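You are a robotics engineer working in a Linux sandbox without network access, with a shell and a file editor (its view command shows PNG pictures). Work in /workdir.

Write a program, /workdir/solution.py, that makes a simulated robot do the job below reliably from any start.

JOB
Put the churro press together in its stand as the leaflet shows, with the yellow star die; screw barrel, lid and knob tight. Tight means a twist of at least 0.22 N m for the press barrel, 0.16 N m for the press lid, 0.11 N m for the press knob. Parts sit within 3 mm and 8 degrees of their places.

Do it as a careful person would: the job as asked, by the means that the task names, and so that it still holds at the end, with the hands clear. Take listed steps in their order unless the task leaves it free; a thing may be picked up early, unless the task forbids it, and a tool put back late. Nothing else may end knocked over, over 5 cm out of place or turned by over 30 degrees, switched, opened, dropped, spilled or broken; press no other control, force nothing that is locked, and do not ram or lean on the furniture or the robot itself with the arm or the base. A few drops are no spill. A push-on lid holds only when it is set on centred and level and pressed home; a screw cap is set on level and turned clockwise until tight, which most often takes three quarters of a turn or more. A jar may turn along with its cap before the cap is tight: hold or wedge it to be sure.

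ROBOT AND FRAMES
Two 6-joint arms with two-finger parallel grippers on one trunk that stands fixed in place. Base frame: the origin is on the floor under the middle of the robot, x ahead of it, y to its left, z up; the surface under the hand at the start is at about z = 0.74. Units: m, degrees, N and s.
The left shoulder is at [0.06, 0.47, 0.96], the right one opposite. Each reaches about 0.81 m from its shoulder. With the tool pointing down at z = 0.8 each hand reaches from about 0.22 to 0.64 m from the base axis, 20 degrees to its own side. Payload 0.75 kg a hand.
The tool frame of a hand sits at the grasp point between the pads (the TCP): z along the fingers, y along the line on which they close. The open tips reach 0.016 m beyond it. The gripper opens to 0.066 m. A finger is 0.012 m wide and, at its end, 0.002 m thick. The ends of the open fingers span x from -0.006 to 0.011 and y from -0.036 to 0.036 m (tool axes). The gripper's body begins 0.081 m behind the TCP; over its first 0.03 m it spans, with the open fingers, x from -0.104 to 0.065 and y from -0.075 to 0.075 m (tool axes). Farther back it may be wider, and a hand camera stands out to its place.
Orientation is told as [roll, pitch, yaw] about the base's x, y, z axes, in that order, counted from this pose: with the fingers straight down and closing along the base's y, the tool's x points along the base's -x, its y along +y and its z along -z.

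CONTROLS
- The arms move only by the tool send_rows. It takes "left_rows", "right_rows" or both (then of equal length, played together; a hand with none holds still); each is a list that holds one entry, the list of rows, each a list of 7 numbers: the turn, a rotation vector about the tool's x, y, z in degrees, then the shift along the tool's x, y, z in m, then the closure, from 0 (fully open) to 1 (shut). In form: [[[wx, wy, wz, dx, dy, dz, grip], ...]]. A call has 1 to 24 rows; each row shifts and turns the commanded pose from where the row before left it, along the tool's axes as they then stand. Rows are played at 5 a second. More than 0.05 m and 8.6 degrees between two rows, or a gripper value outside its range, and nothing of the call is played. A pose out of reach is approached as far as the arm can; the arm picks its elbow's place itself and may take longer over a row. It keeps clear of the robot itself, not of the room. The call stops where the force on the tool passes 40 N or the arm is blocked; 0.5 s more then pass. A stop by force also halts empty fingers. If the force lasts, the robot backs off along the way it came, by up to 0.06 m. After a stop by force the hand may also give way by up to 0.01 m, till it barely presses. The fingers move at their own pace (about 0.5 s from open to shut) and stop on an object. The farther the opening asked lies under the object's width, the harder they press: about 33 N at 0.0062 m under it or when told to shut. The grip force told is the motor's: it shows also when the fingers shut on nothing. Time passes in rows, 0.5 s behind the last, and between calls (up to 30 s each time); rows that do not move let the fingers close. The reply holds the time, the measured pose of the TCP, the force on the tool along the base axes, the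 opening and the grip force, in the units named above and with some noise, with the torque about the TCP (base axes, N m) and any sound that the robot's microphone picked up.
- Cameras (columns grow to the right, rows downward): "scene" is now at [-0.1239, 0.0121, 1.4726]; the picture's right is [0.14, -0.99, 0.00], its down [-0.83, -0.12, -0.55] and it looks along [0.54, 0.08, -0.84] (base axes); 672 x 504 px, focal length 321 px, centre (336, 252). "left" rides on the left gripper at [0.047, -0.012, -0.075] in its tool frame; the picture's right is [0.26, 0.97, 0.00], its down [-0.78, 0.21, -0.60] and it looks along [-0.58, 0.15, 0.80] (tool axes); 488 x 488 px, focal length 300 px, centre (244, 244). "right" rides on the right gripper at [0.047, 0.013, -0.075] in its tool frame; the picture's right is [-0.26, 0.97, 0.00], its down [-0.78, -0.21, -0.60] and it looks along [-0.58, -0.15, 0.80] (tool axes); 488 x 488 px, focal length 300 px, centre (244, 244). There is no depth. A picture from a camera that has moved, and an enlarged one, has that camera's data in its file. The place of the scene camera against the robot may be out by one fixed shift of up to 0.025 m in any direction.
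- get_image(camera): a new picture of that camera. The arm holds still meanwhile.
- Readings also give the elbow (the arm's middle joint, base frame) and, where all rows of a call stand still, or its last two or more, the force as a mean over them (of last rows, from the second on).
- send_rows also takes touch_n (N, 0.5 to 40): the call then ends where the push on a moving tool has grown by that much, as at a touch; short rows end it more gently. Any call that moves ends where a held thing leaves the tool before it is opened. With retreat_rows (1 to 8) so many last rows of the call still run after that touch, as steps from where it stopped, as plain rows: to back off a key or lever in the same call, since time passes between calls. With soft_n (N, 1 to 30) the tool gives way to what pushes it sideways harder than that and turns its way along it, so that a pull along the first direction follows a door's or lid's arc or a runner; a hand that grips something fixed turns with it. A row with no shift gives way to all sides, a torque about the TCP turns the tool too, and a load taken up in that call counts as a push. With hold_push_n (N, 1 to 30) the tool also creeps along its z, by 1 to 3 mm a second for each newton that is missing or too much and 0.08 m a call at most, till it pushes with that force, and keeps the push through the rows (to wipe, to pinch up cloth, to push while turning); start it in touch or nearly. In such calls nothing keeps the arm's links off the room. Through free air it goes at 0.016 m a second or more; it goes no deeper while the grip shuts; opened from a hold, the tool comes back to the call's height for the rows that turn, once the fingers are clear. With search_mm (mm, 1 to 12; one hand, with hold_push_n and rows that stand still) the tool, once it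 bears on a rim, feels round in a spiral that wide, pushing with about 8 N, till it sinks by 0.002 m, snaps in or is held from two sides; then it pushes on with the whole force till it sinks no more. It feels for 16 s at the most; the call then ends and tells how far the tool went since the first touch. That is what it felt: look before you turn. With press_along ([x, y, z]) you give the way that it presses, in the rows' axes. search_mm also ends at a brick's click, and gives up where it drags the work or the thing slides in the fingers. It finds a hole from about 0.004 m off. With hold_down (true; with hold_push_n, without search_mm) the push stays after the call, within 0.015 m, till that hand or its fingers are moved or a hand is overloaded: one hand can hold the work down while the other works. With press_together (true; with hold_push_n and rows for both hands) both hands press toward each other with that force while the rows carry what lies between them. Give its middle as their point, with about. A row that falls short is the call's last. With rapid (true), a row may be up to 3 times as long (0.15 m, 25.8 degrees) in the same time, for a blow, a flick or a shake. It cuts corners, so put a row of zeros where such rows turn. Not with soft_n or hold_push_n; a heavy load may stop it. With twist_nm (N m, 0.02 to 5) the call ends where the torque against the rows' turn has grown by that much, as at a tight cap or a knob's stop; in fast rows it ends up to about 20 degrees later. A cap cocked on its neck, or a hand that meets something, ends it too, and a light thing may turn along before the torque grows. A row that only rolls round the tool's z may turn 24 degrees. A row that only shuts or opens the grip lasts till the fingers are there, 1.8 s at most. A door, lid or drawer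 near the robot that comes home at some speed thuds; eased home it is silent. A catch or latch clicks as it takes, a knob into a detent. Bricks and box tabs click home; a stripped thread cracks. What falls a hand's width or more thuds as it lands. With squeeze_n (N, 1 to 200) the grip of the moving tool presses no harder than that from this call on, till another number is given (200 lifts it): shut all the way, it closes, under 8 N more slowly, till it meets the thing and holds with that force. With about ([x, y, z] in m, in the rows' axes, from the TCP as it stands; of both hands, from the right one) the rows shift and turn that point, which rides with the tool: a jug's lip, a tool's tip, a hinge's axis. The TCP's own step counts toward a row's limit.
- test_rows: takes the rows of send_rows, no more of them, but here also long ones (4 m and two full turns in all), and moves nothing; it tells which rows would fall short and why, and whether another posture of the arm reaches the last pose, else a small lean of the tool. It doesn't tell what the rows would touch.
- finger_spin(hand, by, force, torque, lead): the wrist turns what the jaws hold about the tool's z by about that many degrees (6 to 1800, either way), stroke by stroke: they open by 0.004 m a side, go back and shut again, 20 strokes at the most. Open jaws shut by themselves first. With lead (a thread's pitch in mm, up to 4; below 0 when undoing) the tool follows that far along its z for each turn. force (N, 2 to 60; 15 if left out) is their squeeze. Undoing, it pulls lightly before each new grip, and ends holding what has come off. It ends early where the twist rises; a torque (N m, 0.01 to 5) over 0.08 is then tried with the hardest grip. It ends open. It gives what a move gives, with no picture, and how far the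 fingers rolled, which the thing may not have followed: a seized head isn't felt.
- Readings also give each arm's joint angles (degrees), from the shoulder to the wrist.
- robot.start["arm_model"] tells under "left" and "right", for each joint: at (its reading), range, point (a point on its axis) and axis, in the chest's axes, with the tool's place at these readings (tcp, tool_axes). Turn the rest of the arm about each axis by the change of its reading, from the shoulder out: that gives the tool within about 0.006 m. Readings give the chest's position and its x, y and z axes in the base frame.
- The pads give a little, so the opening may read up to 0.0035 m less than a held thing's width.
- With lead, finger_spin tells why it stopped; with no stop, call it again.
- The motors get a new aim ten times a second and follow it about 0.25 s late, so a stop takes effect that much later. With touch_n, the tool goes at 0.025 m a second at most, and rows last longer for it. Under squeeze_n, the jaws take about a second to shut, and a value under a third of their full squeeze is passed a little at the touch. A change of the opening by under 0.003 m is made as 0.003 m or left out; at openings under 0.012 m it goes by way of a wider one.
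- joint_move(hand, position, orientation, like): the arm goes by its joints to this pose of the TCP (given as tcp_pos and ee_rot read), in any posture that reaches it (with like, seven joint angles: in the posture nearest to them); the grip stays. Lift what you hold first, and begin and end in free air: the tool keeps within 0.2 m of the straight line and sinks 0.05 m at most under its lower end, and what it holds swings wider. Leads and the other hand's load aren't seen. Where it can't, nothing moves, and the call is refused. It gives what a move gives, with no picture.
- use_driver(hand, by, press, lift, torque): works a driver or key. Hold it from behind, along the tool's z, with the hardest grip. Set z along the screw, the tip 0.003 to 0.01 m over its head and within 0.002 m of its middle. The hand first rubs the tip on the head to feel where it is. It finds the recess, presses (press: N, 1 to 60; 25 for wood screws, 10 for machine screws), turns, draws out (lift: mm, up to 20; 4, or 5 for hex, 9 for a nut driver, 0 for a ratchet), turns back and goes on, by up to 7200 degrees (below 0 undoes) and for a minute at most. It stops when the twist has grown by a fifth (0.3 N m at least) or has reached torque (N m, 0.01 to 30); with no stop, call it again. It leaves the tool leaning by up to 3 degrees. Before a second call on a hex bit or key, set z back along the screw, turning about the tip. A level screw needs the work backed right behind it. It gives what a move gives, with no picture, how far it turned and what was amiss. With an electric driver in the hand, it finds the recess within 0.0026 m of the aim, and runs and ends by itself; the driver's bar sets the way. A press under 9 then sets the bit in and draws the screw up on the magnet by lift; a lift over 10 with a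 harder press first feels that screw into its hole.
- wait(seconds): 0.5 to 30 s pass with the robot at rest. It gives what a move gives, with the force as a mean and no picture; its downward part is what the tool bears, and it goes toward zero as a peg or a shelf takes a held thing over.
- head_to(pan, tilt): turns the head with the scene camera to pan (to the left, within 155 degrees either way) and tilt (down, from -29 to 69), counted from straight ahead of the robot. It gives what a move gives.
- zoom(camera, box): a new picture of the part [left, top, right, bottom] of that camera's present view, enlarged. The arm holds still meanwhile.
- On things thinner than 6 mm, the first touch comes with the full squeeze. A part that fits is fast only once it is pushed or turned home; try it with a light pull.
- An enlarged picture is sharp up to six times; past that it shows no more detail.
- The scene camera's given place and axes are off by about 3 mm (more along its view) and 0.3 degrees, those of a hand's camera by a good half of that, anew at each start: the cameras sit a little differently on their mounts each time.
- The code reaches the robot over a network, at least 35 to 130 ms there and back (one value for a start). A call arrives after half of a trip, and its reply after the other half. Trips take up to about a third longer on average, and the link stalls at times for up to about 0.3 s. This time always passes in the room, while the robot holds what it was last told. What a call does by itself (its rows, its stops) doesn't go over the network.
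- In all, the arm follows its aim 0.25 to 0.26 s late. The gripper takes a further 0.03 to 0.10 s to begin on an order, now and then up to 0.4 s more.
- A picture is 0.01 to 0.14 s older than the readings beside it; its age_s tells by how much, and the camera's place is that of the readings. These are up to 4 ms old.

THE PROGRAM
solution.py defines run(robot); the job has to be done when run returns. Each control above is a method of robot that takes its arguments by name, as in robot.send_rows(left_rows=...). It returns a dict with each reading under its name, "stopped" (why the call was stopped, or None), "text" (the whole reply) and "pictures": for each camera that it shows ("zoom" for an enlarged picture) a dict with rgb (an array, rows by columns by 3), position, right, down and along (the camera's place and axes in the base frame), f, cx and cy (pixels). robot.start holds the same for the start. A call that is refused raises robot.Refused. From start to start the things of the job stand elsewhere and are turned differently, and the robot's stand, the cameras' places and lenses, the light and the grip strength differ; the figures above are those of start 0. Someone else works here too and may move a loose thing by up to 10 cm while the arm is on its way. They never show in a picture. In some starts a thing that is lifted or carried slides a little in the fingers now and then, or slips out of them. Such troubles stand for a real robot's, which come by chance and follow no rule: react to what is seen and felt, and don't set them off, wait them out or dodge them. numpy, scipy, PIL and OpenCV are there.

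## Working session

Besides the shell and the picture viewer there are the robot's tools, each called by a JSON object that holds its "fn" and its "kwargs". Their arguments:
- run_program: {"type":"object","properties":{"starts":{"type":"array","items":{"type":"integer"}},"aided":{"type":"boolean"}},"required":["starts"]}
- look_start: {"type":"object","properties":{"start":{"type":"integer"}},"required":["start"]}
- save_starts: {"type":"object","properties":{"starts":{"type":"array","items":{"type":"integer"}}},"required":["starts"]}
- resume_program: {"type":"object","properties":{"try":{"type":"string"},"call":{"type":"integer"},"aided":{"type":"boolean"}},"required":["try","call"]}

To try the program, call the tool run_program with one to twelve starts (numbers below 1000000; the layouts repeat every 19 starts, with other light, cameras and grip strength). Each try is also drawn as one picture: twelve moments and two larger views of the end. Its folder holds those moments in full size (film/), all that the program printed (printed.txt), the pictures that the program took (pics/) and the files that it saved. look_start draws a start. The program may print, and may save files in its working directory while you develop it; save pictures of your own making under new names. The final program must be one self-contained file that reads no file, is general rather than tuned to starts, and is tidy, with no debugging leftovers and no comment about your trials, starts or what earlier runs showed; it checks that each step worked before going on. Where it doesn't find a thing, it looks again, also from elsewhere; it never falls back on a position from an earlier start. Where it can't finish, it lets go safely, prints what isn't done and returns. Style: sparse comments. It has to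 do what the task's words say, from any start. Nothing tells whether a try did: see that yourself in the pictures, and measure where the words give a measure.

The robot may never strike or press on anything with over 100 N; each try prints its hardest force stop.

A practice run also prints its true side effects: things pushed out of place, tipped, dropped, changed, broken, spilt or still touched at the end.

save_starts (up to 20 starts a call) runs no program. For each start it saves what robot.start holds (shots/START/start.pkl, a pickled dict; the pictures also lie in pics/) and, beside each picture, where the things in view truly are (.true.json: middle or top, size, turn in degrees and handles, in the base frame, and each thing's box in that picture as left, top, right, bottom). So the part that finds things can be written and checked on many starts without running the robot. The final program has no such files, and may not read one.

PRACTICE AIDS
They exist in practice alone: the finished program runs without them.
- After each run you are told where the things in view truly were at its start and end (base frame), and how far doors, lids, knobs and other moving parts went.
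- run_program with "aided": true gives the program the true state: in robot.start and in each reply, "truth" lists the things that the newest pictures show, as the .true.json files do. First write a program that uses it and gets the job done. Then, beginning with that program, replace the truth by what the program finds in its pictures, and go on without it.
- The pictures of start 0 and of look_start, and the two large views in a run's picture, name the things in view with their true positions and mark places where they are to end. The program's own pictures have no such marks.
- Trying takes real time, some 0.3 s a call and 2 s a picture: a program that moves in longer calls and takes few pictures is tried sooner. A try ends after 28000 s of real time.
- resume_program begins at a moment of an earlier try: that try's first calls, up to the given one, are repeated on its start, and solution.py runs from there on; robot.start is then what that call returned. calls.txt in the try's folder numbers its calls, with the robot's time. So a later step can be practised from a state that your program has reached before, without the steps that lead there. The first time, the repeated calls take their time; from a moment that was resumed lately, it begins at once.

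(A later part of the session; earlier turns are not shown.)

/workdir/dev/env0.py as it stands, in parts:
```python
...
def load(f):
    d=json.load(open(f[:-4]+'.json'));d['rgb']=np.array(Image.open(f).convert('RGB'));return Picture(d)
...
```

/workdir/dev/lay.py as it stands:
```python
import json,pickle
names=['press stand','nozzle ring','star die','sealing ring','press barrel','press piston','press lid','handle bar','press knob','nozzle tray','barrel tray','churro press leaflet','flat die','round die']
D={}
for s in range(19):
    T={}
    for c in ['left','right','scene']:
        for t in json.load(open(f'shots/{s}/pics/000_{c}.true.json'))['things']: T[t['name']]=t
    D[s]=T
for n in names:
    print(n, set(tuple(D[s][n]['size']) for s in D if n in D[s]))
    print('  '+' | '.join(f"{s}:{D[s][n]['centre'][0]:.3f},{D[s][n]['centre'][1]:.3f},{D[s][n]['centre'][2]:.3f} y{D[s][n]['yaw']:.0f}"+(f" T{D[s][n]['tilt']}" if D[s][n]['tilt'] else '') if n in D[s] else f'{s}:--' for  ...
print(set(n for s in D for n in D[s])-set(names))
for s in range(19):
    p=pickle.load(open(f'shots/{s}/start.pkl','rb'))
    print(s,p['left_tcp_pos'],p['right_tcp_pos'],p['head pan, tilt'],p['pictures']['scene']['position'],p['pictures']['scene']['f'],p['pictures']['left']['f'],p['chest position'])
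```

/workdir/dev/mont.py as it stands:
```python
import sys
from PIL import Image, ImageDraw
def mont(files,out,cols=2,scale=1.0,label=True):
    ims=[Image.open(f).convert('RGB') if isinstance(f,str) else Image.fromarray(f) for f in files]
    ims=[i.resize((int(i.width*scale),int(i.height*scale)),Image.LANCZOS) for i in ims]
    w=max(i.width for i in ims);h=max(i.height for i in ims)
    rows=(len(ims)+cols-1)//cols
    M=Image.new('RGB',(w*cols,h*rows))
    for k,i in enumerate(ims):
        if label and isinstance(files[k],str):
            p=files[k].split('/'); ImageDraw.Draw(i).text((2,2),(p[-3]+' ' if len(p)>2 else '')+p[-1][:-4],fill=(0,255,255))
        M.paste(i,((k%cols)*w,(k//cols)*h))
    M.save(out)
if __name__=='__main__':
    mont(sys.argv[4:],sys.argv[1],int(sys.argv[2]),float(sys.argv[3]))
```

View /workdir/start0/pics/000_scene.png

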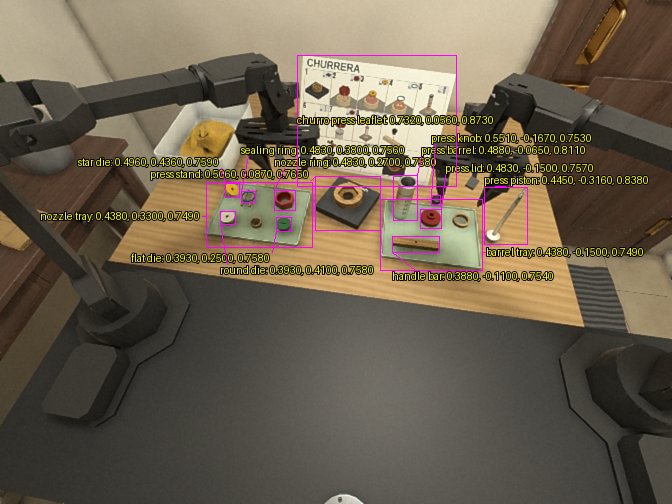

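```bash
cd /workdir && python3 dev/lay.py && cat dev/t8.py && cat solution.py | tail -40
```

```text
press stand {(0.14, 0.14, 0.051)}
  0:0.506,0.087,0.765 y68 | 1:0.458,0.028,0.765 y-96 | 2:0.484,-0.013,0.765 y-95 | 3:0.329,-0.011,0.765 y-3 | 4:0.377,0.080,0.765 y-173 | 5:0.373,0.210,0.765 y-86 | 6:0.519,0.055,0.765 y96 | 7:0.294,0.042,0.765 y-76 | 8:0.535,0.040,0.765 y75 | 9:0.411,0.098,0.765 y86 | 10:0.341,0.147,0.765 y-69 | 11:0.577,0.028,0.765 y80 | 12:0.430,-0.002,0.765 y-179 | 13:0.481,0.143,0.765 y177 | 14:0.474,-0.012,0.765 y92 | 15:0.504,0.001,0.765 y-81 | 16:0.460,0.046,0.765 y-88 | 17:0.524,0.131,0.765 y180 | 18:0.367,0.139,0.765 y-20
nozzle ring {(0.051, 0.059, 0.024)}
  0:0.483,0.270,0.758 y-90 | 1:0.472,0.235,0.758 y-54 | 2:0.475,0.133,0.758 y82 | 3:0.452,0.164,0.758 y47 | 4:0.503,0.302,0.758 y176 | 5:0.370,0.362,0.758 y158 | 6:0.475,0.249,0.758 y8 | 7:0.383,0.220,0.758 y-90 | 8:0.487,0.246,0.758 y-166 | 9:0.472,0.307,0.758 y-13 | 10:0.383,0.320,0.758 y-90 | 11:0.533,0.220,0.758 y-90 | 12:0.504,0.170,0.758 y177 | 13:0.454,0.318,0.758 y14 | 14:0.426,0.169,0.758 y-91 | 15:0.494,0.212,0.758 y95 | 16:0.476,0.254,0.758 y-1 | 17:0.534,0.341,0.758 y-135 | 18:0.419,0.360,0.758 y-162
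star die {(0.041, 0.041, 0.018)}
  0:0.496,0.436,0.759 y73 T42 | 1:0.305,0.298,0.749 y177 | 2:0.311,0.270,0.749 y45 | 3:0.343,0.230,0.758 y-90 | 4:0.310,0.349,0.749 y72 | 5:0.355,0.535,0.755 y-2 | 6:0.325,0.312,0.750 y151 T8 | 7:0.254,0.284,0.755 y-82 | 8:0.366,0.279,0.756 y28 T8 | 9:0.372,0.346,0.756 y134 T9 | 10:0.293,0.380,0.758 y-90 | 11:0.375,0.299,0.750 y126 T8 | 12:0.418,0.237,0.756 y114 T9 | 13:0.259,0.412,0.749 y-107 | 14:0.404,0.343,0.755 y-2 | 15:0.385,0.230,0.758 y-90 | 16:0.322,0.311,0.750 y-53 T7 | 17:0.443,0.380,0.758 y-90 | 18:0.343,0.380,0.758 y-90
sealing ring {(0.041, 0.041, 0.004)}
  0:0.483,0.380,0.756 y-90 | 1:0.483,0.330,0.756 y-90 | 2:0.483,0.280,0.756 y-90 | 3:0.433,0.280,0.756 y-90 | 4:0.483,0.380,0.756 y-90 | 5:0.383,0.480,0.756 y-90 | 6:0.483,0.330,0.756 y-90 | 7:0.383,0.330,0.756 y-90 | 8:0.483,0.330,0.756 y-90 | 9:0.483,0.380,0.756 y-90 | 10:0.383,0.430,0.756 y-90 | 11:0.533,0.330,0.756 y-90 | 12:0.533,0.280,0.756 y-90 | 13:0.433,0.430,0.756 y-90 | 14:0.428,0.279,0.756 y-91 | 15:0.475,0.279,0.756 y-90 | 16:0.482,0.326,0.756 y-90 | 17:0.533,0.430,0.756 y-90 | 18:0.433,0.430,0.756 y-90
press barrel {(0.047, 0.047, 0.13)}
  0:0.488,-0.065,0.811 y-90 | 1:0.491,-0.102,0.811 y19 | 2:0.445,-0.160,0.811 y-32 | 3:0.444,-0.146,0.811 y-69 | 4:0.491,-0.061,0.811 y-90 | 5:0.339,0.041,0.811 y171 | 6:0.491,-0.113,0.811 y-93 | 7:0.402,-0.172,0.768 y79 T89 | 8:0.454,-0.103,0.811 y20 | 9:0.453,-0.061,0.768 y-114 T90 | 10:0.317,-0.009,0.768 y172 T89 | 11:0.560,-0.107,0.811 y-117 | 12:0.538,-0.165,0.811 y-90 | 13:0.443,-0.051,0.811 y-90 | 14:0.443,-0.181,0.811 y83 | 15:0.469,-0.173,0.768 y-148 T89 | 16:0.491,-0.170,0.768 y95 T89 | 17:0.559,-0.001,0.811 y14 | 18:0.431,0.002,0.811 y-146
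press piston {(0.034, 0.034, 0.196)}
  0:0.445,-0.316,0.838 y-177 | 1:0.557,-0.294,0.838 y165 | 2:0.530,-0.418,0.838 y57 | 3:0.424,-0.428,0.838 y-12 | 4:0.520,-0.327,0.838 y138 | 5:0.386,-0.075,0.844 y-23 | 6:0.505,-0.371,0.838 y-98 | 7:0.217,-0.378,0.838 y-133 | 8:0.410,-0.347,0.838 y90 | 9:0.363,-0.307,0.838 y71 | 10:0.208,-0.120,0.838 y-11 | 11:0.581,-0.374,0.838 y49 | 12:0.535,-0.262,0.844 y-174 | 13:0.321,-0.193,0.844 y56 | 14:0.269,-0.294,0.838 y43 | 15:0.510,-0.423,0.838 y179 | 16:0.517,-0.383,0.838 y-6 | 17:0.400,-0.286,0.838 y18 | 18:0.507,-0.199,0.838 y-159
press lid {(0.056, 0.056, 0.022)}
  0:0.483,-0.150,0.757 y-90 | 1:0.499,-0.204,0.757 y58 | 2:0.421,-0.437,0.751 y103 | 3:0.292,-0.417,0.751 y98 | 4:0.487,-0.146,0.757 y-90 | 5:0.397,-0.224,0.751 y56 | 6:0.467,-0.216,0.757 y-22 | 7:0.424,-0.384,0.751 y105 | 8:0.514,-0.366,0.751 y-124 | 9:0.476,-0.170,0.757 y-132 | 10:0.383,-0.100,0.757 y-90 | 11:0.510,-0.233,0.757 y108 | 12:0.553,-0.408,0.751 y26 | 13:0.401,-0.176,0.757 y103 | 14:0.454,-0.273,0.757 y-171 | 15:0.371,-0.432,0.751 y-16 | 16:0.412,-0.386,0.751 y-123 | 17:0.535,-0.117,0.757 y25 | 18:0.466,-0.284,0.751 y160
handle bar {(0.12, 0.022, 0.016)}
  0:0.388,-0.110,0.754 y-90 | 1:0.403,-0.188,0.754 y61 | 2:0.388,-0.210,0.754 y-90 | 3:0.338,-0.210,0.754 y-90 | 4:0.383,-0.084,0.754 y107 | 5:0.288,-0.010,0.754 y-90 | 6:0.388,-0.152,0.754 y-93 | 7:0.288,-0.160,0.754 y-90 | 8:0.388,-0.160,0.754 y-90 | 9:0.386,-0.118,0.754 y-87 | 10:0.226,0.018,0.748 y-89 | 11:0.438,-0.160,0.754 y-90 | 12:0.438,-0.210,0.754 y-90 | 13:0.341,-0.070,0.754 y-90 | 14:0.338,-0.210,0.754 y-90 | 15:0.388,-0.210,0.754 y-90 | 16:0.402,-0.166,0.754 y50 | 17:0.438,-0.060,0.754 y-90 | 18:0.338,-0.060,0.754 y-90
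press knob {(0.03, 0.03, 0.027)}
  0:0.551,-0.167,0.753 y-34 | 1:0.330,-0.340,0.753 y135 | 2:0.327,-0.320,0.753 y85 | 3:0.479,-0.425,0.753 y-166 | 4:0.347,-0.331,0.753 y36 | 5:0.264,-0.157,0.759 y-132 | 6:0.427,-0.382,0.753 y-90 | 7:0.227,-0.297,0.753 y-85 | 8:0.304,-0.247,0.753 y160 | 9:0.445,-0.292,0.753 y40 | 10:0.420,-0.216,0.759 y155 | 11:0.362,-0.275,0.753 y-176 | 12:0.410,-0.318,0.759 y151 | 13:0.256,-0.174,0.753 y-53 | 14:0.359,-0.416,0.753 y118 | 15:0.278,-0.313,0.753 y152 | 16:0.494,-0.248,0.759 y-110 | 17:0.322,-0.234,0.753 y66 | 18:0.305,-0.174,0.759 y-26
nozzle tray {(0.26, 0.2, 0.018)}
  0:0.438,0.330,0.749 y-90 | 1:0.438,0.280,0.749 y-90 | 2:0.438,0.230,0.749 y-90 | 3:0.388,0.230,0.749 y-90 | 4:0.438,0.330,0.749 y-90 | 5:0.338,0.430,0.749 y-90 | 6:0.438,0.280,0.749 y-90 | 7:0.338,0.280,0.749 y-90 | 8:0.438,0.280,0.749 y-90 | 9:0.438,0.330,0.749 y-90 | 10:0.338,0.380,0.749 y-90 | 11:0.488,0.280,0.749 y-90 | 12:0.488,0.230,0.749 y-90 | 13:0.388,0.380,0.749 y-90 | 14:0.382,0.229,0.749 y-91 | 15:0.430,0.229,0.749 y-90 | 16:0.437,0.276,0.749 y-90 | 17:0.488,0.380,0.749 y-90 | 18:0.388,0.380,0.749 y-90
barrel tray {(0.26, 0.2, 0.018)}
  0:0.438,-0.150,0.749 y-90 | 1:0.438,-0.200,0.749 y-90 | 2:0.438,-0.250,0.749 y-90 | 3:0.388,-0.250,0.749 y-90 | 4:0.442,-0.146,0.749 y-90 | 5:0.338,-0.050,0.749 y-90 | 6:0.436,-0.195,0.749 y-93 | 7:0.338,-0.200,0.749 y-90 | 8:0.438,-0.200,0.749 y-90 | 9:0.438,-0.150,0.749 y-90 | 10:0.338,-0.100,0.749 y-90 | 11:0.488,-0.200,0.749 y-90 | 12:0.488,-0.250,0.749 y-90 | 13:0.393,-0.136,0.749 y-90 | 14:0.388,-0.250,0.749 y-90 | 15:0.438,-0.250,0.749 y-90 | 16:0.438,-0.200,0.749 y-90 | 17:0.488,-0.100,0.749 y-90 | 18:0.388,-0.100,0.749 y-90
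churro press leaflet {(0.42, 0.193, 0.265)}
  0:0.732,0.056,0.873 y-95 | 1:-- | 2:-- | 3:0.687,-0.044,0.873 y-93 | 4:-- | 5:0.635,0.152,0.873 y-94 | 6:0.732,0.040,0.873 y-86 | 7:0.637,0.028,0.873 y-92 | 8:-- | 9:0.732,-0.038,0.873 y-87 | 10:0.638,0.140,0.873 y-90 | 11:-- | 12:-- | 13:0.682,0.106,0.873 y-87 | 14:-- | 15:-- | 16:-- | 17:-- | 18:0.687,0.090,0.873 y-100
flat die {(0.041, 0.041, 0.018)}
  0:0.393,0.250,0.758 y-90 | 1:0.393,0.200,0.758 y-90 | 2:0.393,0.150,0.758 y-90 | 3:0.343,0.150,0.758 y-90 | 4:0.393,0.250,0.758 y-90 | 5:0.293,0.350,0.758 y-90 | 6:0.393,0.200,0.758 y-90 | 7:0.293,0.200,0.758 y-90 | 8:0.393,0.200,0.758 y-90 | 9:0.393,0.250,0.758 y-90 | 10:0.293,0.300,0.758 y-90 | 11:0.443,0.200,0.758 y-90 | 12:0.443,0.150,0.758 y-90 | 13:0.343,0.300,0.758 y-90 | 14:0.336,0.150,0.758 y-91 | 15:0.384,0.150,0.758 y-90 | 16:0.393,0.196,0.758 y-90 | 17:0.443,0.300,0.758 y-90 | 18:0.343,0.300,0.758 y-90
round die {(0.041, 0.041, 0.018)}
  0:0.393,0.410,0.758 y-90 | 1:0.393,0.360,0.758 y-90 | 2:0.393,0.310,0.758 y-90 | 3:0.343,0.310,0.758 y-90 | 4:-- | 5:0.293,0.510,0.758 y-90 | 6:0.393,0.360,0.758 y-90 | 7:0.293,0.360,0.758 y-90 | 8:0.393,0.360,0.758 y-90 | 9:0.393,0.410,0.758 y-90 | 10:0.293,0.460,0.758 y-90 | 11:0.443,0.360,0.758 y-90 | 12:0.443,0.310,0.758 y-90 | 13:0.343,0.460,0.758 y-90 | 14:0.338,0.310,0.758 y-91 | 15:0.385,0.310,0.758 y-90 | 16:0.392,0.356,0.758 y-90 | 17:0.443,0.460,0.758 y-90 | 18:0.343,0.460,0.758 y-90
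{'yellow t-shirt', 'white wash basket'}
0 [0.3615, 0.2102, 0.9968] [0.3235, -0.1442, 1.0092] [8.2, 56.7] [-0.1239  0.0121  1.4726] 320.9 300.1 [-0.0, -0.0, 0.9599]
1 [0.2799, 0.0783, 1.0784] [0.4231, -0.2863, 1.0452] [3.6, 52.4] [-0.1171  0.0057  1.4792] 297.0 300.1 [-0.0001, 0.0, 0.9601]
2 [0.284, 0.0615, 1.0481] [0.3671, -0.2809, 1.061] [1.9, 62.1] [-0.1312  0.0025  1.4651] 278.3 300.1 [0.0001, 0.0, 0.9599]
3 [0.3518, 0.036, 0.9633] [0.3849, -0.4162, 1.0747] [-16.1, 52.4] [-0.1205 -0.0249  1.4791] 251.3 300.1 [-0.0002, 0.0001, 0.96]
4 [0.2804, 0.0759, 1.0758] [0.3201, -0.1499, 1.0285] [-11.5, 45.3] [-0.1104 -0.0197  1.4908] 257.8 300.1 [-0.0001, 0.0001, 0.9599]
5 [0.3167, 0.3538, 1.005] [0.3521, -0.0365, 0.9618] [20.5, 62.5] [-0.1365  0.0263  1.4645] 337.9 300.1 [-0.0, -0.0, 0.9601]
6 [0.3391, 0.1014, 0.988] [0.4252, -0.2966, 1.0244] [4.1, 54.7] [-0.1204  0.0062  1.4756] 326.2 300.1 [0.0001, -0.0001, 0.96]
7 [0.3532, 0.0235, 0.9833] [0.33, -0.2577, 1.0406] [-0.2, 61.7] [-1.3050e-01 -2.0000e-04  1.4656e+00] 263.4 300.1 [0.0, -0.0001, 0.96]
8 [0.3323, 0.1237, 1.048] [0.3028, -0.1837, 1.0865] [-15.0, 50.3] [-0.1175 -0.024   1.4825] 269.4 300.1 [0.0001, -0.0001, 0.9601]
9 [0.3216, 0.1492, 1.0419] [0.3842, -0.2247, 1.035] [11.0, 65.3] [-0.1376  0.0135  1.4609] 254.8 300.1 [-0.0001, 0.0001, 0.9599]
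10 [0.4585, 0.3432, 1.0019] [0.2822, -0.0682, 1.0608] [6.8, 66.3] [-0.1385  0.0082  1.4597] 322.3 300.1 [0.0002, 0.0001, 0.96]
11 [0.3478, 0.0637, 0.9631] [0.3721, -0.1901, 0.9863] [4.9, 52.1] [-0.117   0.0078  1.4796] 322.5 300.1 [-0.0002, 0.0, 0.9601]
12 [0.3375, 0.1075, 1.0304] [0.3636, -0.207, 1.0247] [-5.9, 51.9] [-0.1168 -0.0094  1.48  ] 315.5 300.1 [-0.0, 0.0001, 0.9601]
13 [0.3505, 0.2289, 1.0216] [0.3366, -0.1098, 1.0321] [4.4, 56.8] [-0.1234  0.0065  1.4724] 327.8 300.1 [-0.0, 0.0001, 0.9598]
14 [0.2882, 0.0362, 1.0498] [0.4351, -0.3529, 1.0533] [5.8, 50.1] [-0.1145  0.0094  1.4828] 259.8 300.1 [-0.0, -0.0, 0.9599]
15 [0.2861, 0.0507, 1.0464] [0.3644, -0.3007, 1.0778] [-3.8, 43.0] [-0.1061 -0.0066  1.4948] 340.9 300.1 [0.0, -0.0, 0.9601]
16 [0.274, 0.0956, 1.0627] [0.3012, -0.1862, 1.0908] [2.6, 54.9] [-0.1205  0.0039  1.4753] 309.0 300.1 [-0.0, 0.0003, 0.9602]
17 [0.3196, 0.1531, 1.0594] [0.3217, -0.1485, 1.0282] [-5.7, 49.2] [-0.1134 -0.0093  1.4842] 259.1 300.1 [0.0001, 0.0002, 0.9599]
18 [0.2984, 0.1911, 1.09] [0.3407, -0.0968, 1.0048] [15.7, 61.0] [-0.1323  0.0211  1.4665] 261.9 300.1 [0.0001, 0.0002, 0.96]
from t7 import *
ST=(1,2,4,13,14,18);names=list(PAR)
V={};SD={}
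def var(k,sd): V[k]=np.zeros(len(sd));SD[k]=np.array(sd,float)
O=[]
for s in ST:
    for h in SIDE:
        O+=prep(s,h,names) ;var(('off',s,h),[3]*6);var(('mount',s,h),[2,2,2,.2,.2,.2]);var(('base',s,h),[float(sys.argv[1])]*3+[float(sys.argv[1])*.1]*2+[1e-3]);var(('link',s,h),[float(sys.argv[2])]*3)
        var(('gain',s,h),[float(sys.argv[3])]*6)
    var(('scene',s),[15]*3+[.5]*3)
    for o in obs:
        if o['s']==s and o['h']=='scene' and o['score']>.7:
            o['S']=sq(np.linalg.inv(np.linalg.inv(o['H']+np.eye(6)*1e-3)+np.diag((U*[.2,.2,.2,.1,.1,.1])**2)));O.append(o)
for o in O:
    o['ok']=('obj',o['s'],o['n'],round(o['W'][0,3],2));var(o['ok'],[.3,.3,.4])
    o['keys']=[o['ok'],('shape',o['n'])]+([('scene',o['s'])] if o['h']=='scene' else [(k,o['s'],o['h']) for k in('off','mount','base','link','gain')]+[('m',o['h']),'tau','stau','dirn','link'])
    if o['h']!='scene': o['ft']=feats(o)
for n in names: var(('shape',n),[2,.5])
for h in SIDE: var(('m',h),[4,4,4,.4,.4,.4])
var('tau',[.5]*6);var('stau',[.001,.001,.001,.3,.3,.3]);var('dirn',[.3]*6);var('link',[1,1,.01])
def res(o):
    v=V[o['ok']];sc,dz=V['shape',o['n']];s,h=o['s'],o['h']
    W=shifted(o['W'],[v[0]*MM,v[1]*MM,dz*MM])@pose(rz(v[2]*DEG))
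    if h=='scene': cam=nudged(o['told'],V['scene',s]*U)
    else:
        f=o['ft'];F=frames(o['q']+DEG*(V['off',s,h]+V['gain',s,h]*f['q']+sum(V[k]*f[k] for k in('tau','stau','dirn'))),h);L=(V['link']+V['link',s,h])*MM
        T=shifted(F[-1],L[0]*F[1][:3,2]+L[1]*F[2][:3,0]+L[2]*F[6][:3,2]);B=pose(p=[.06,.47*SIDE[h],.96])
        cam=nudged(nudged(B,V['base',s,h]*U)@inv(B)@T,np.r_[(V['mount',s,h]+V['m',h])[:3]*MM,0,0,0])@nudged(MM_[h],np.r_[0,0,0,(V['mount',s,h]+V['m',h])[3:]*DEG])
    T=inv(cam)@W;T[:3,3]/=1+sc/100
    if o['n'] not in('stand','ring','bar'): T[:3,:3]=swing(o['T'][:3,2],T[:3,2])@o['T'][:3,:3]
    return offset(o['T'],T)
idx={};n=0
for k in V: idx[k]=slice(n,n+len(V[k]));n+=len(V[k])
sd=np.concatenate(list(SD.values()))
for it in range(4):
    A=np.zeros((len(O),6,n));b=np.zeros((len(O),6))
    for i,o in enumerate(O):
        r=res(o);b[i]=o['S']@r
        for k in o['keys']:
            for j in range(len(V[k])):
                V[k][j]+=1e-3;A[i,:,idx[k].start+j]=o['S']@(res(o)-r)/1e-3;V[k][j]-=1e-3
    A=A.reshape(-1,n);b=b.ravel();x=np.concatenate(list(V.values()));d=0*x
    for k in range(4):
        w=1/(1+(b+A@d)**2/6) if it and k else 0*b+1
        d=-np.linalg.solve((A.T*w)@A+np.diag(1/sd**2),(A.T*w)@b+x/sd**2)
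    for k in V: V[k]+=d[idx[k]]
e=b+A@d;Hh=(A.T*w)@A+np.diag(1/sd**2);C=np.sqrt(np.diag(np.linalg.inv(Hh)))
print('cost',(6*np.log(1+e**2/6)).sum(),(((x+d)/sd)**2).sum(),'logdet',np.linalg.slogdet(Hh)[1]+2*np.log(sd).sum())
for k in V:
    if isinstance(k,str) or k[0] in('shape','m'): print(k,V[k].round(3).tolist(),C[idx[k]].round(2).tolist())
for g in('off','mount','base','link','scene','gain'):
    X=np.array([V[k] for k in V if k[0]==g]);print(g,'mean',X.mean(0),'sd',X.std(0))
for nme in names:
    for sc in(0,1):
        oo=[o for o in O if o['n']==nme and (o['h']=='scene')==sc]
        if oo and len(sys.argv)>4: print(nme,sc,len(oo),np.sqrt(np.mean([(res(o)/U)**2 for o in oo],0)),np.sqrt(np.mean([(o['S']@res(o))**2 for o in oo],0)))
print({h:nudged(shifted(MM_[h],V['m',h][:3]*MM),np.r_[0,0,0,V['m',h][3:]*DEG])[:3].round(4).tolist() for h in SIDE})
pickle.dump((V,MM_),open('dev/V.pkl','wb'))
for k in V:
    if k[0]=='base': print(k,V[k],V[('off',)+k[1:]],V[('mount',)+k[1:]],V['scene',k[1]])
    if yaw is None: yaw=np.arctan2(P[1]-0.47*s,P[0]-0.06)
    R=rz(yaw)@ry(-pitch)@DOWN
    c=np.array([0.047,-0.012*s,-0.075]);a=np.array([-0.58,0.15*s,0.8])
    return pose(R,np.array(P)-R@(c+a*d))
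GP=np.array([[x,y,z] for x in(-.104,-.05,0,.065) for y in(-.075,-.03,.03,.075) for z in(-.081,-.12)]+[[x,y,z] for x in (-.01,.01) for y in(-.04,.04) for z in(.016,-.02,-.05)]+[[.047,0,-.06]])
def okpose(b,h,T):
    q=ik(T,h)
    if q is None or not(0.3<q[4]<2.0) or abs(q[3])>1.3 or q[2]<0.5 or q[2]>2.75 or q[1]<-0.8 or abs(q[5])>2.9: return False
    P=GP@T[:3,:3].T+T[:3,3]
    if P[:,2].min()<0.79: return False
    if ((P[:,0]<0.17)&(P[:,2]<0.87)).any(): return False
    lx=b.truth['nozzle tray']['centre'][0]+0.17
    if (P[:,0]>lx+(P[:,2]-0.74)*0.3).any(): return False
    for n,r in(('press piston',.05),('press barrel',.07),('press stand',.08)):
        t=b.truth[n]
        if ((np.linalg.norm(P[:,:2]-t['centre'][:2],axis=1)<r)&(P[:,2]<t['foot_top_z'][1]+.025)).any(): return False
    return True
def okpath(b,h,A,B):
    w=logr(A[:3,:3].T@B[:3,:3])
    Ts=[pose(A[:3,:3]@rv(w*t),A[:3,3]+t*(B[:3,3]-A[:3,3])) for t in np.linspace(0.04,1,25)]
    return all(okpose(b,h,T) for T in Ts[::-1]) and np.abs(np.diff([ik(T,h) for T in Ts],axis=0)).max()<0.5
def run(robot):
    b=Bot(robot);h='left'
    b.go(h,pose(DOWN,[0.50,0.47,1.0]),still=2)
    def sh(d,n,**k):
        out=[]
        for i in range(n):
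            B=b.C[h].copy();B[:3,3]+=np.array(d)*1e-3;b.go(h,B,**k);T=b.T(h)
            out.append(np.r_[(T-B)[:3,3]*1000,np.degrees(logr(T[:3,:3]@B[:3,:3].T)),b.r['clock']])
        print(d,k)
        for r in np.array(out).T: print('  ',' '.join('%5.1f'%v for v in r))
    sh([0,0,-30],1)
    sh([0,0,-0.01],10)
    sh([0,0,-0.1],14)
    sh([0,0,-0.5],20)
    sh([0,0,-3],14)
    sh([0,0,-3],10,step=0.0004)
    sh([0,-0.3,0],20)
    sh([0,-3,0],10)
    print('.'*1500)
```

```bash
cd /workdir && ls runs/003_start0/pics runs/002_start0/pics v | head -80; python3 -c "
import pickle
s=pickle.load(open('shots/0/start.pkl','rb'))
print(s.keys())
import json
print(json.dumps(s['arm_model']['right'])[:2500])
"; cat shots/0/pics/*scene*.true.json | head -c 3000
```

```text
runs/002_start0/pics:
000_left.json
000_left.png
000_right.json
000_right.png
000_scene.json
000_scene.png
001_zoom.json
001_zoom.png
003_zoom.json
003_zoom.png
004_zoom.json
004_zoom.png
005_zoom.json
005_zoom.png
006_zoom.json
006_zoom.png
007_zoom.json
007_zoom.png
008_zoom.json
008_zoom.png
009_zoom.json
009_zoom.png
010_zoom.json
010_zoom.png
011_zoom.json
011_zoom.png

runs/003_start0/pics:
000_left.json
000_left.png
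000_right.json
000_right.png
000_scene.json
000_scene.png

v:
a.png
b.png
dict_keys(['stopped', 'text', 'clock', 'left_tcp_pos', 'left_ee_rot', 'left_wrist_force', 'left_moment', 'left_gripper_width', 'left_grip_force', 'left_joint angles', 'left_elbow', 'right_tcp_pos', 'right_ee_rot', 'right_wrist_force', 'right_moment', 'right_gripper_width', 'right_grip_force', 'right_joint angles', 'right_elbow', 'chest position', 'chest axes', 'head pan, tilt', 'pictures', 'arm_model'])
{"at": [51.01, 12.5, 0.0, 83.44, 0.04, 84.77, 50.85], "range": [[-175.0, 175.0], [-104.0, 70.0], [0.0, 0.0], [2.0, 178.0], [-175.0, 175.0], [-105.0, 126.0], [-175.0, 175.0]], "point": [[0.06, -0.47, -0.0481], [0.06, -0.47, 0.0], [0.06, -0.47, 0.0], [0.1374, -0.3744, 0.28], [0.2626, -0.2197, 0.2593], [0.3252, -0.1424, 0.249], [0.3243, -0.1434, 0.1442]], "axis": [[0.0, 0.0, 1.0], [-0.7772, 0.6292, 0.0], [0.0, 0.0, 0.0], [-0.7772, 0.6292, 0.0], [0.6258, 0.7731, -0.1034], [-0.7772, 0.6292, 0.0007], [-0.0083, -0.0092, -0.9999]], "slides": [false, false, false, false, false, false, false], "tcp": [0.3236, -0.1443, 0.0492], "tool_axes": [[-1.0, -0.0018, 0.0075], [-0.0019, 1.0, -0.0092], [-0.0075, -0.0092, -0.9999]]}
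{"time_s": 0.0, "things": [{"name": "press stand", "centre": [0.506, 0.087, 0.765], "size": [0.14, 0.14, 0.051], "yaw": 68.0, "tilt": 0, "foot_top_z": [0.74, 0.791], "box": [315, 176, 380, 230]}, {"name": "nozzle ring", "centre": [0.483, 0.27, 0.758], "size": [0.051, 0.059, 0.024], "yaw": -90.0, "tilt": 0, "foot_top_z": [0.746, 0.77], "box": [274, 190, 295, 210]}, {"name": "star die", "centre": [0.496, 0.436, 0.759], "size": [0.041, 0.041, 0.018], "yaw": 73.0, "tilt": 42, "foot_top_z": [0.736, 0.782], "box": [225, 183, 239, 197]}, {"name": "sealing ring", "centre": [0.483, 0.38, 0.756], "size": [0.041, 0.041, 0.004], "yaw": -90.0, "tilt": 0, "foot_top_z": [0.754, 0.758], "box": [241, 191, 255, 202]}, {"name": "press piston", "centre": [0.445, -0.316, 0.838], "size": [0.034, 0.034, 0.196], "yaw": -177.0, "tilt": 0, "foot_top_z": [0.74, 0.936], "box": [484, 187, 527, 244]}, {"name": "handle bar", "centre": [0.388, -0.11, 0.754], "size": [0.12, 0.022, 0.016], "yaw": -90.0, "tilt": 0, "foot_top_z": [0.746, 0.762], "box": [392, 236, 439, 252]}, {"name": "press barrel", "centre": [0.488, -0.065, 0.811], "size": [0.047, 0.047, 0.13], "yaw": -90.0, "tilt": 0, "foot_top_z": [0.746, 0.876], "box": [393, 175, 417, 220]}, {"name": "press lid", "centre": [0.483, -0.15, 0.757], "size": [0.056, 0.056, 0.022], "yaw": -90.0, "tilt": 0, "foot_top_z": [0.746, 0.768], "box": [420, 209, 441, 228]}, {"name": "press knob", "centre": [0.551, -0.167, 0.753], "size": [0.03, 0.03, 0.027], "yaw": -34.0, "tilt": 0, "foot_top_z": [0.74, 0.767], "box": [431, 195, 440, 205]}, {"name": "flat die", "centre": [0.393, 0.25, 0.758], "size": [0.041, 0.041, 0.018], "yaw": -90.0, "tilt": 0, "foot_top_z": [0.749, 0.767], "box": [276, 217, 291, 231]}, {"name": "barrel tray", "centre": [0.438, -0.15, 0.749], "size":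 [0.26, 0.2, 0.018], "yaw": -90.0, "tilt": 0, "foot_top_z": [0.74, 0.758], "box": [380, 199, 482, 270]}, {"name": "nozzle tray", "centre": [0.438, 0.33, 0.749], "size": [0.26, 0.2, 0.018], "yaw": -90.0, "tilt": 0, "foot_top_z": [0.74, 0.758], "box": [206, 182, 312, 247]}, {"name": "round die", "centre": [0.393, 0.41, 0.758], "size": [0.041, 0.041, 0.018], "yaw": -90.0, "tilt": 0, "foot_top_z": [0.749, 0.767], "box": [220, 211, 235, 224]}, {"name": "churro press leaflet", "centre": [0.732, 0.056, 0.873], "size": [0.42, 0.193, 0.265], "yaw": -95.0, "tilt": 0, "foot_top_z": [0.74, 1.005], "box": [297, 55, 456, 186]}]}
```

```bash
cd /workdir && python3 dev/mont.py v/a.png 3 0.75 runs/002_start0/pics/00{1,3,4,5,6,7,8,9}_zoom.png runs/002_start0/pics/01{0,1}_zoom.png; ls runs/005_start1/pics | wc -l
```

```text
194
```

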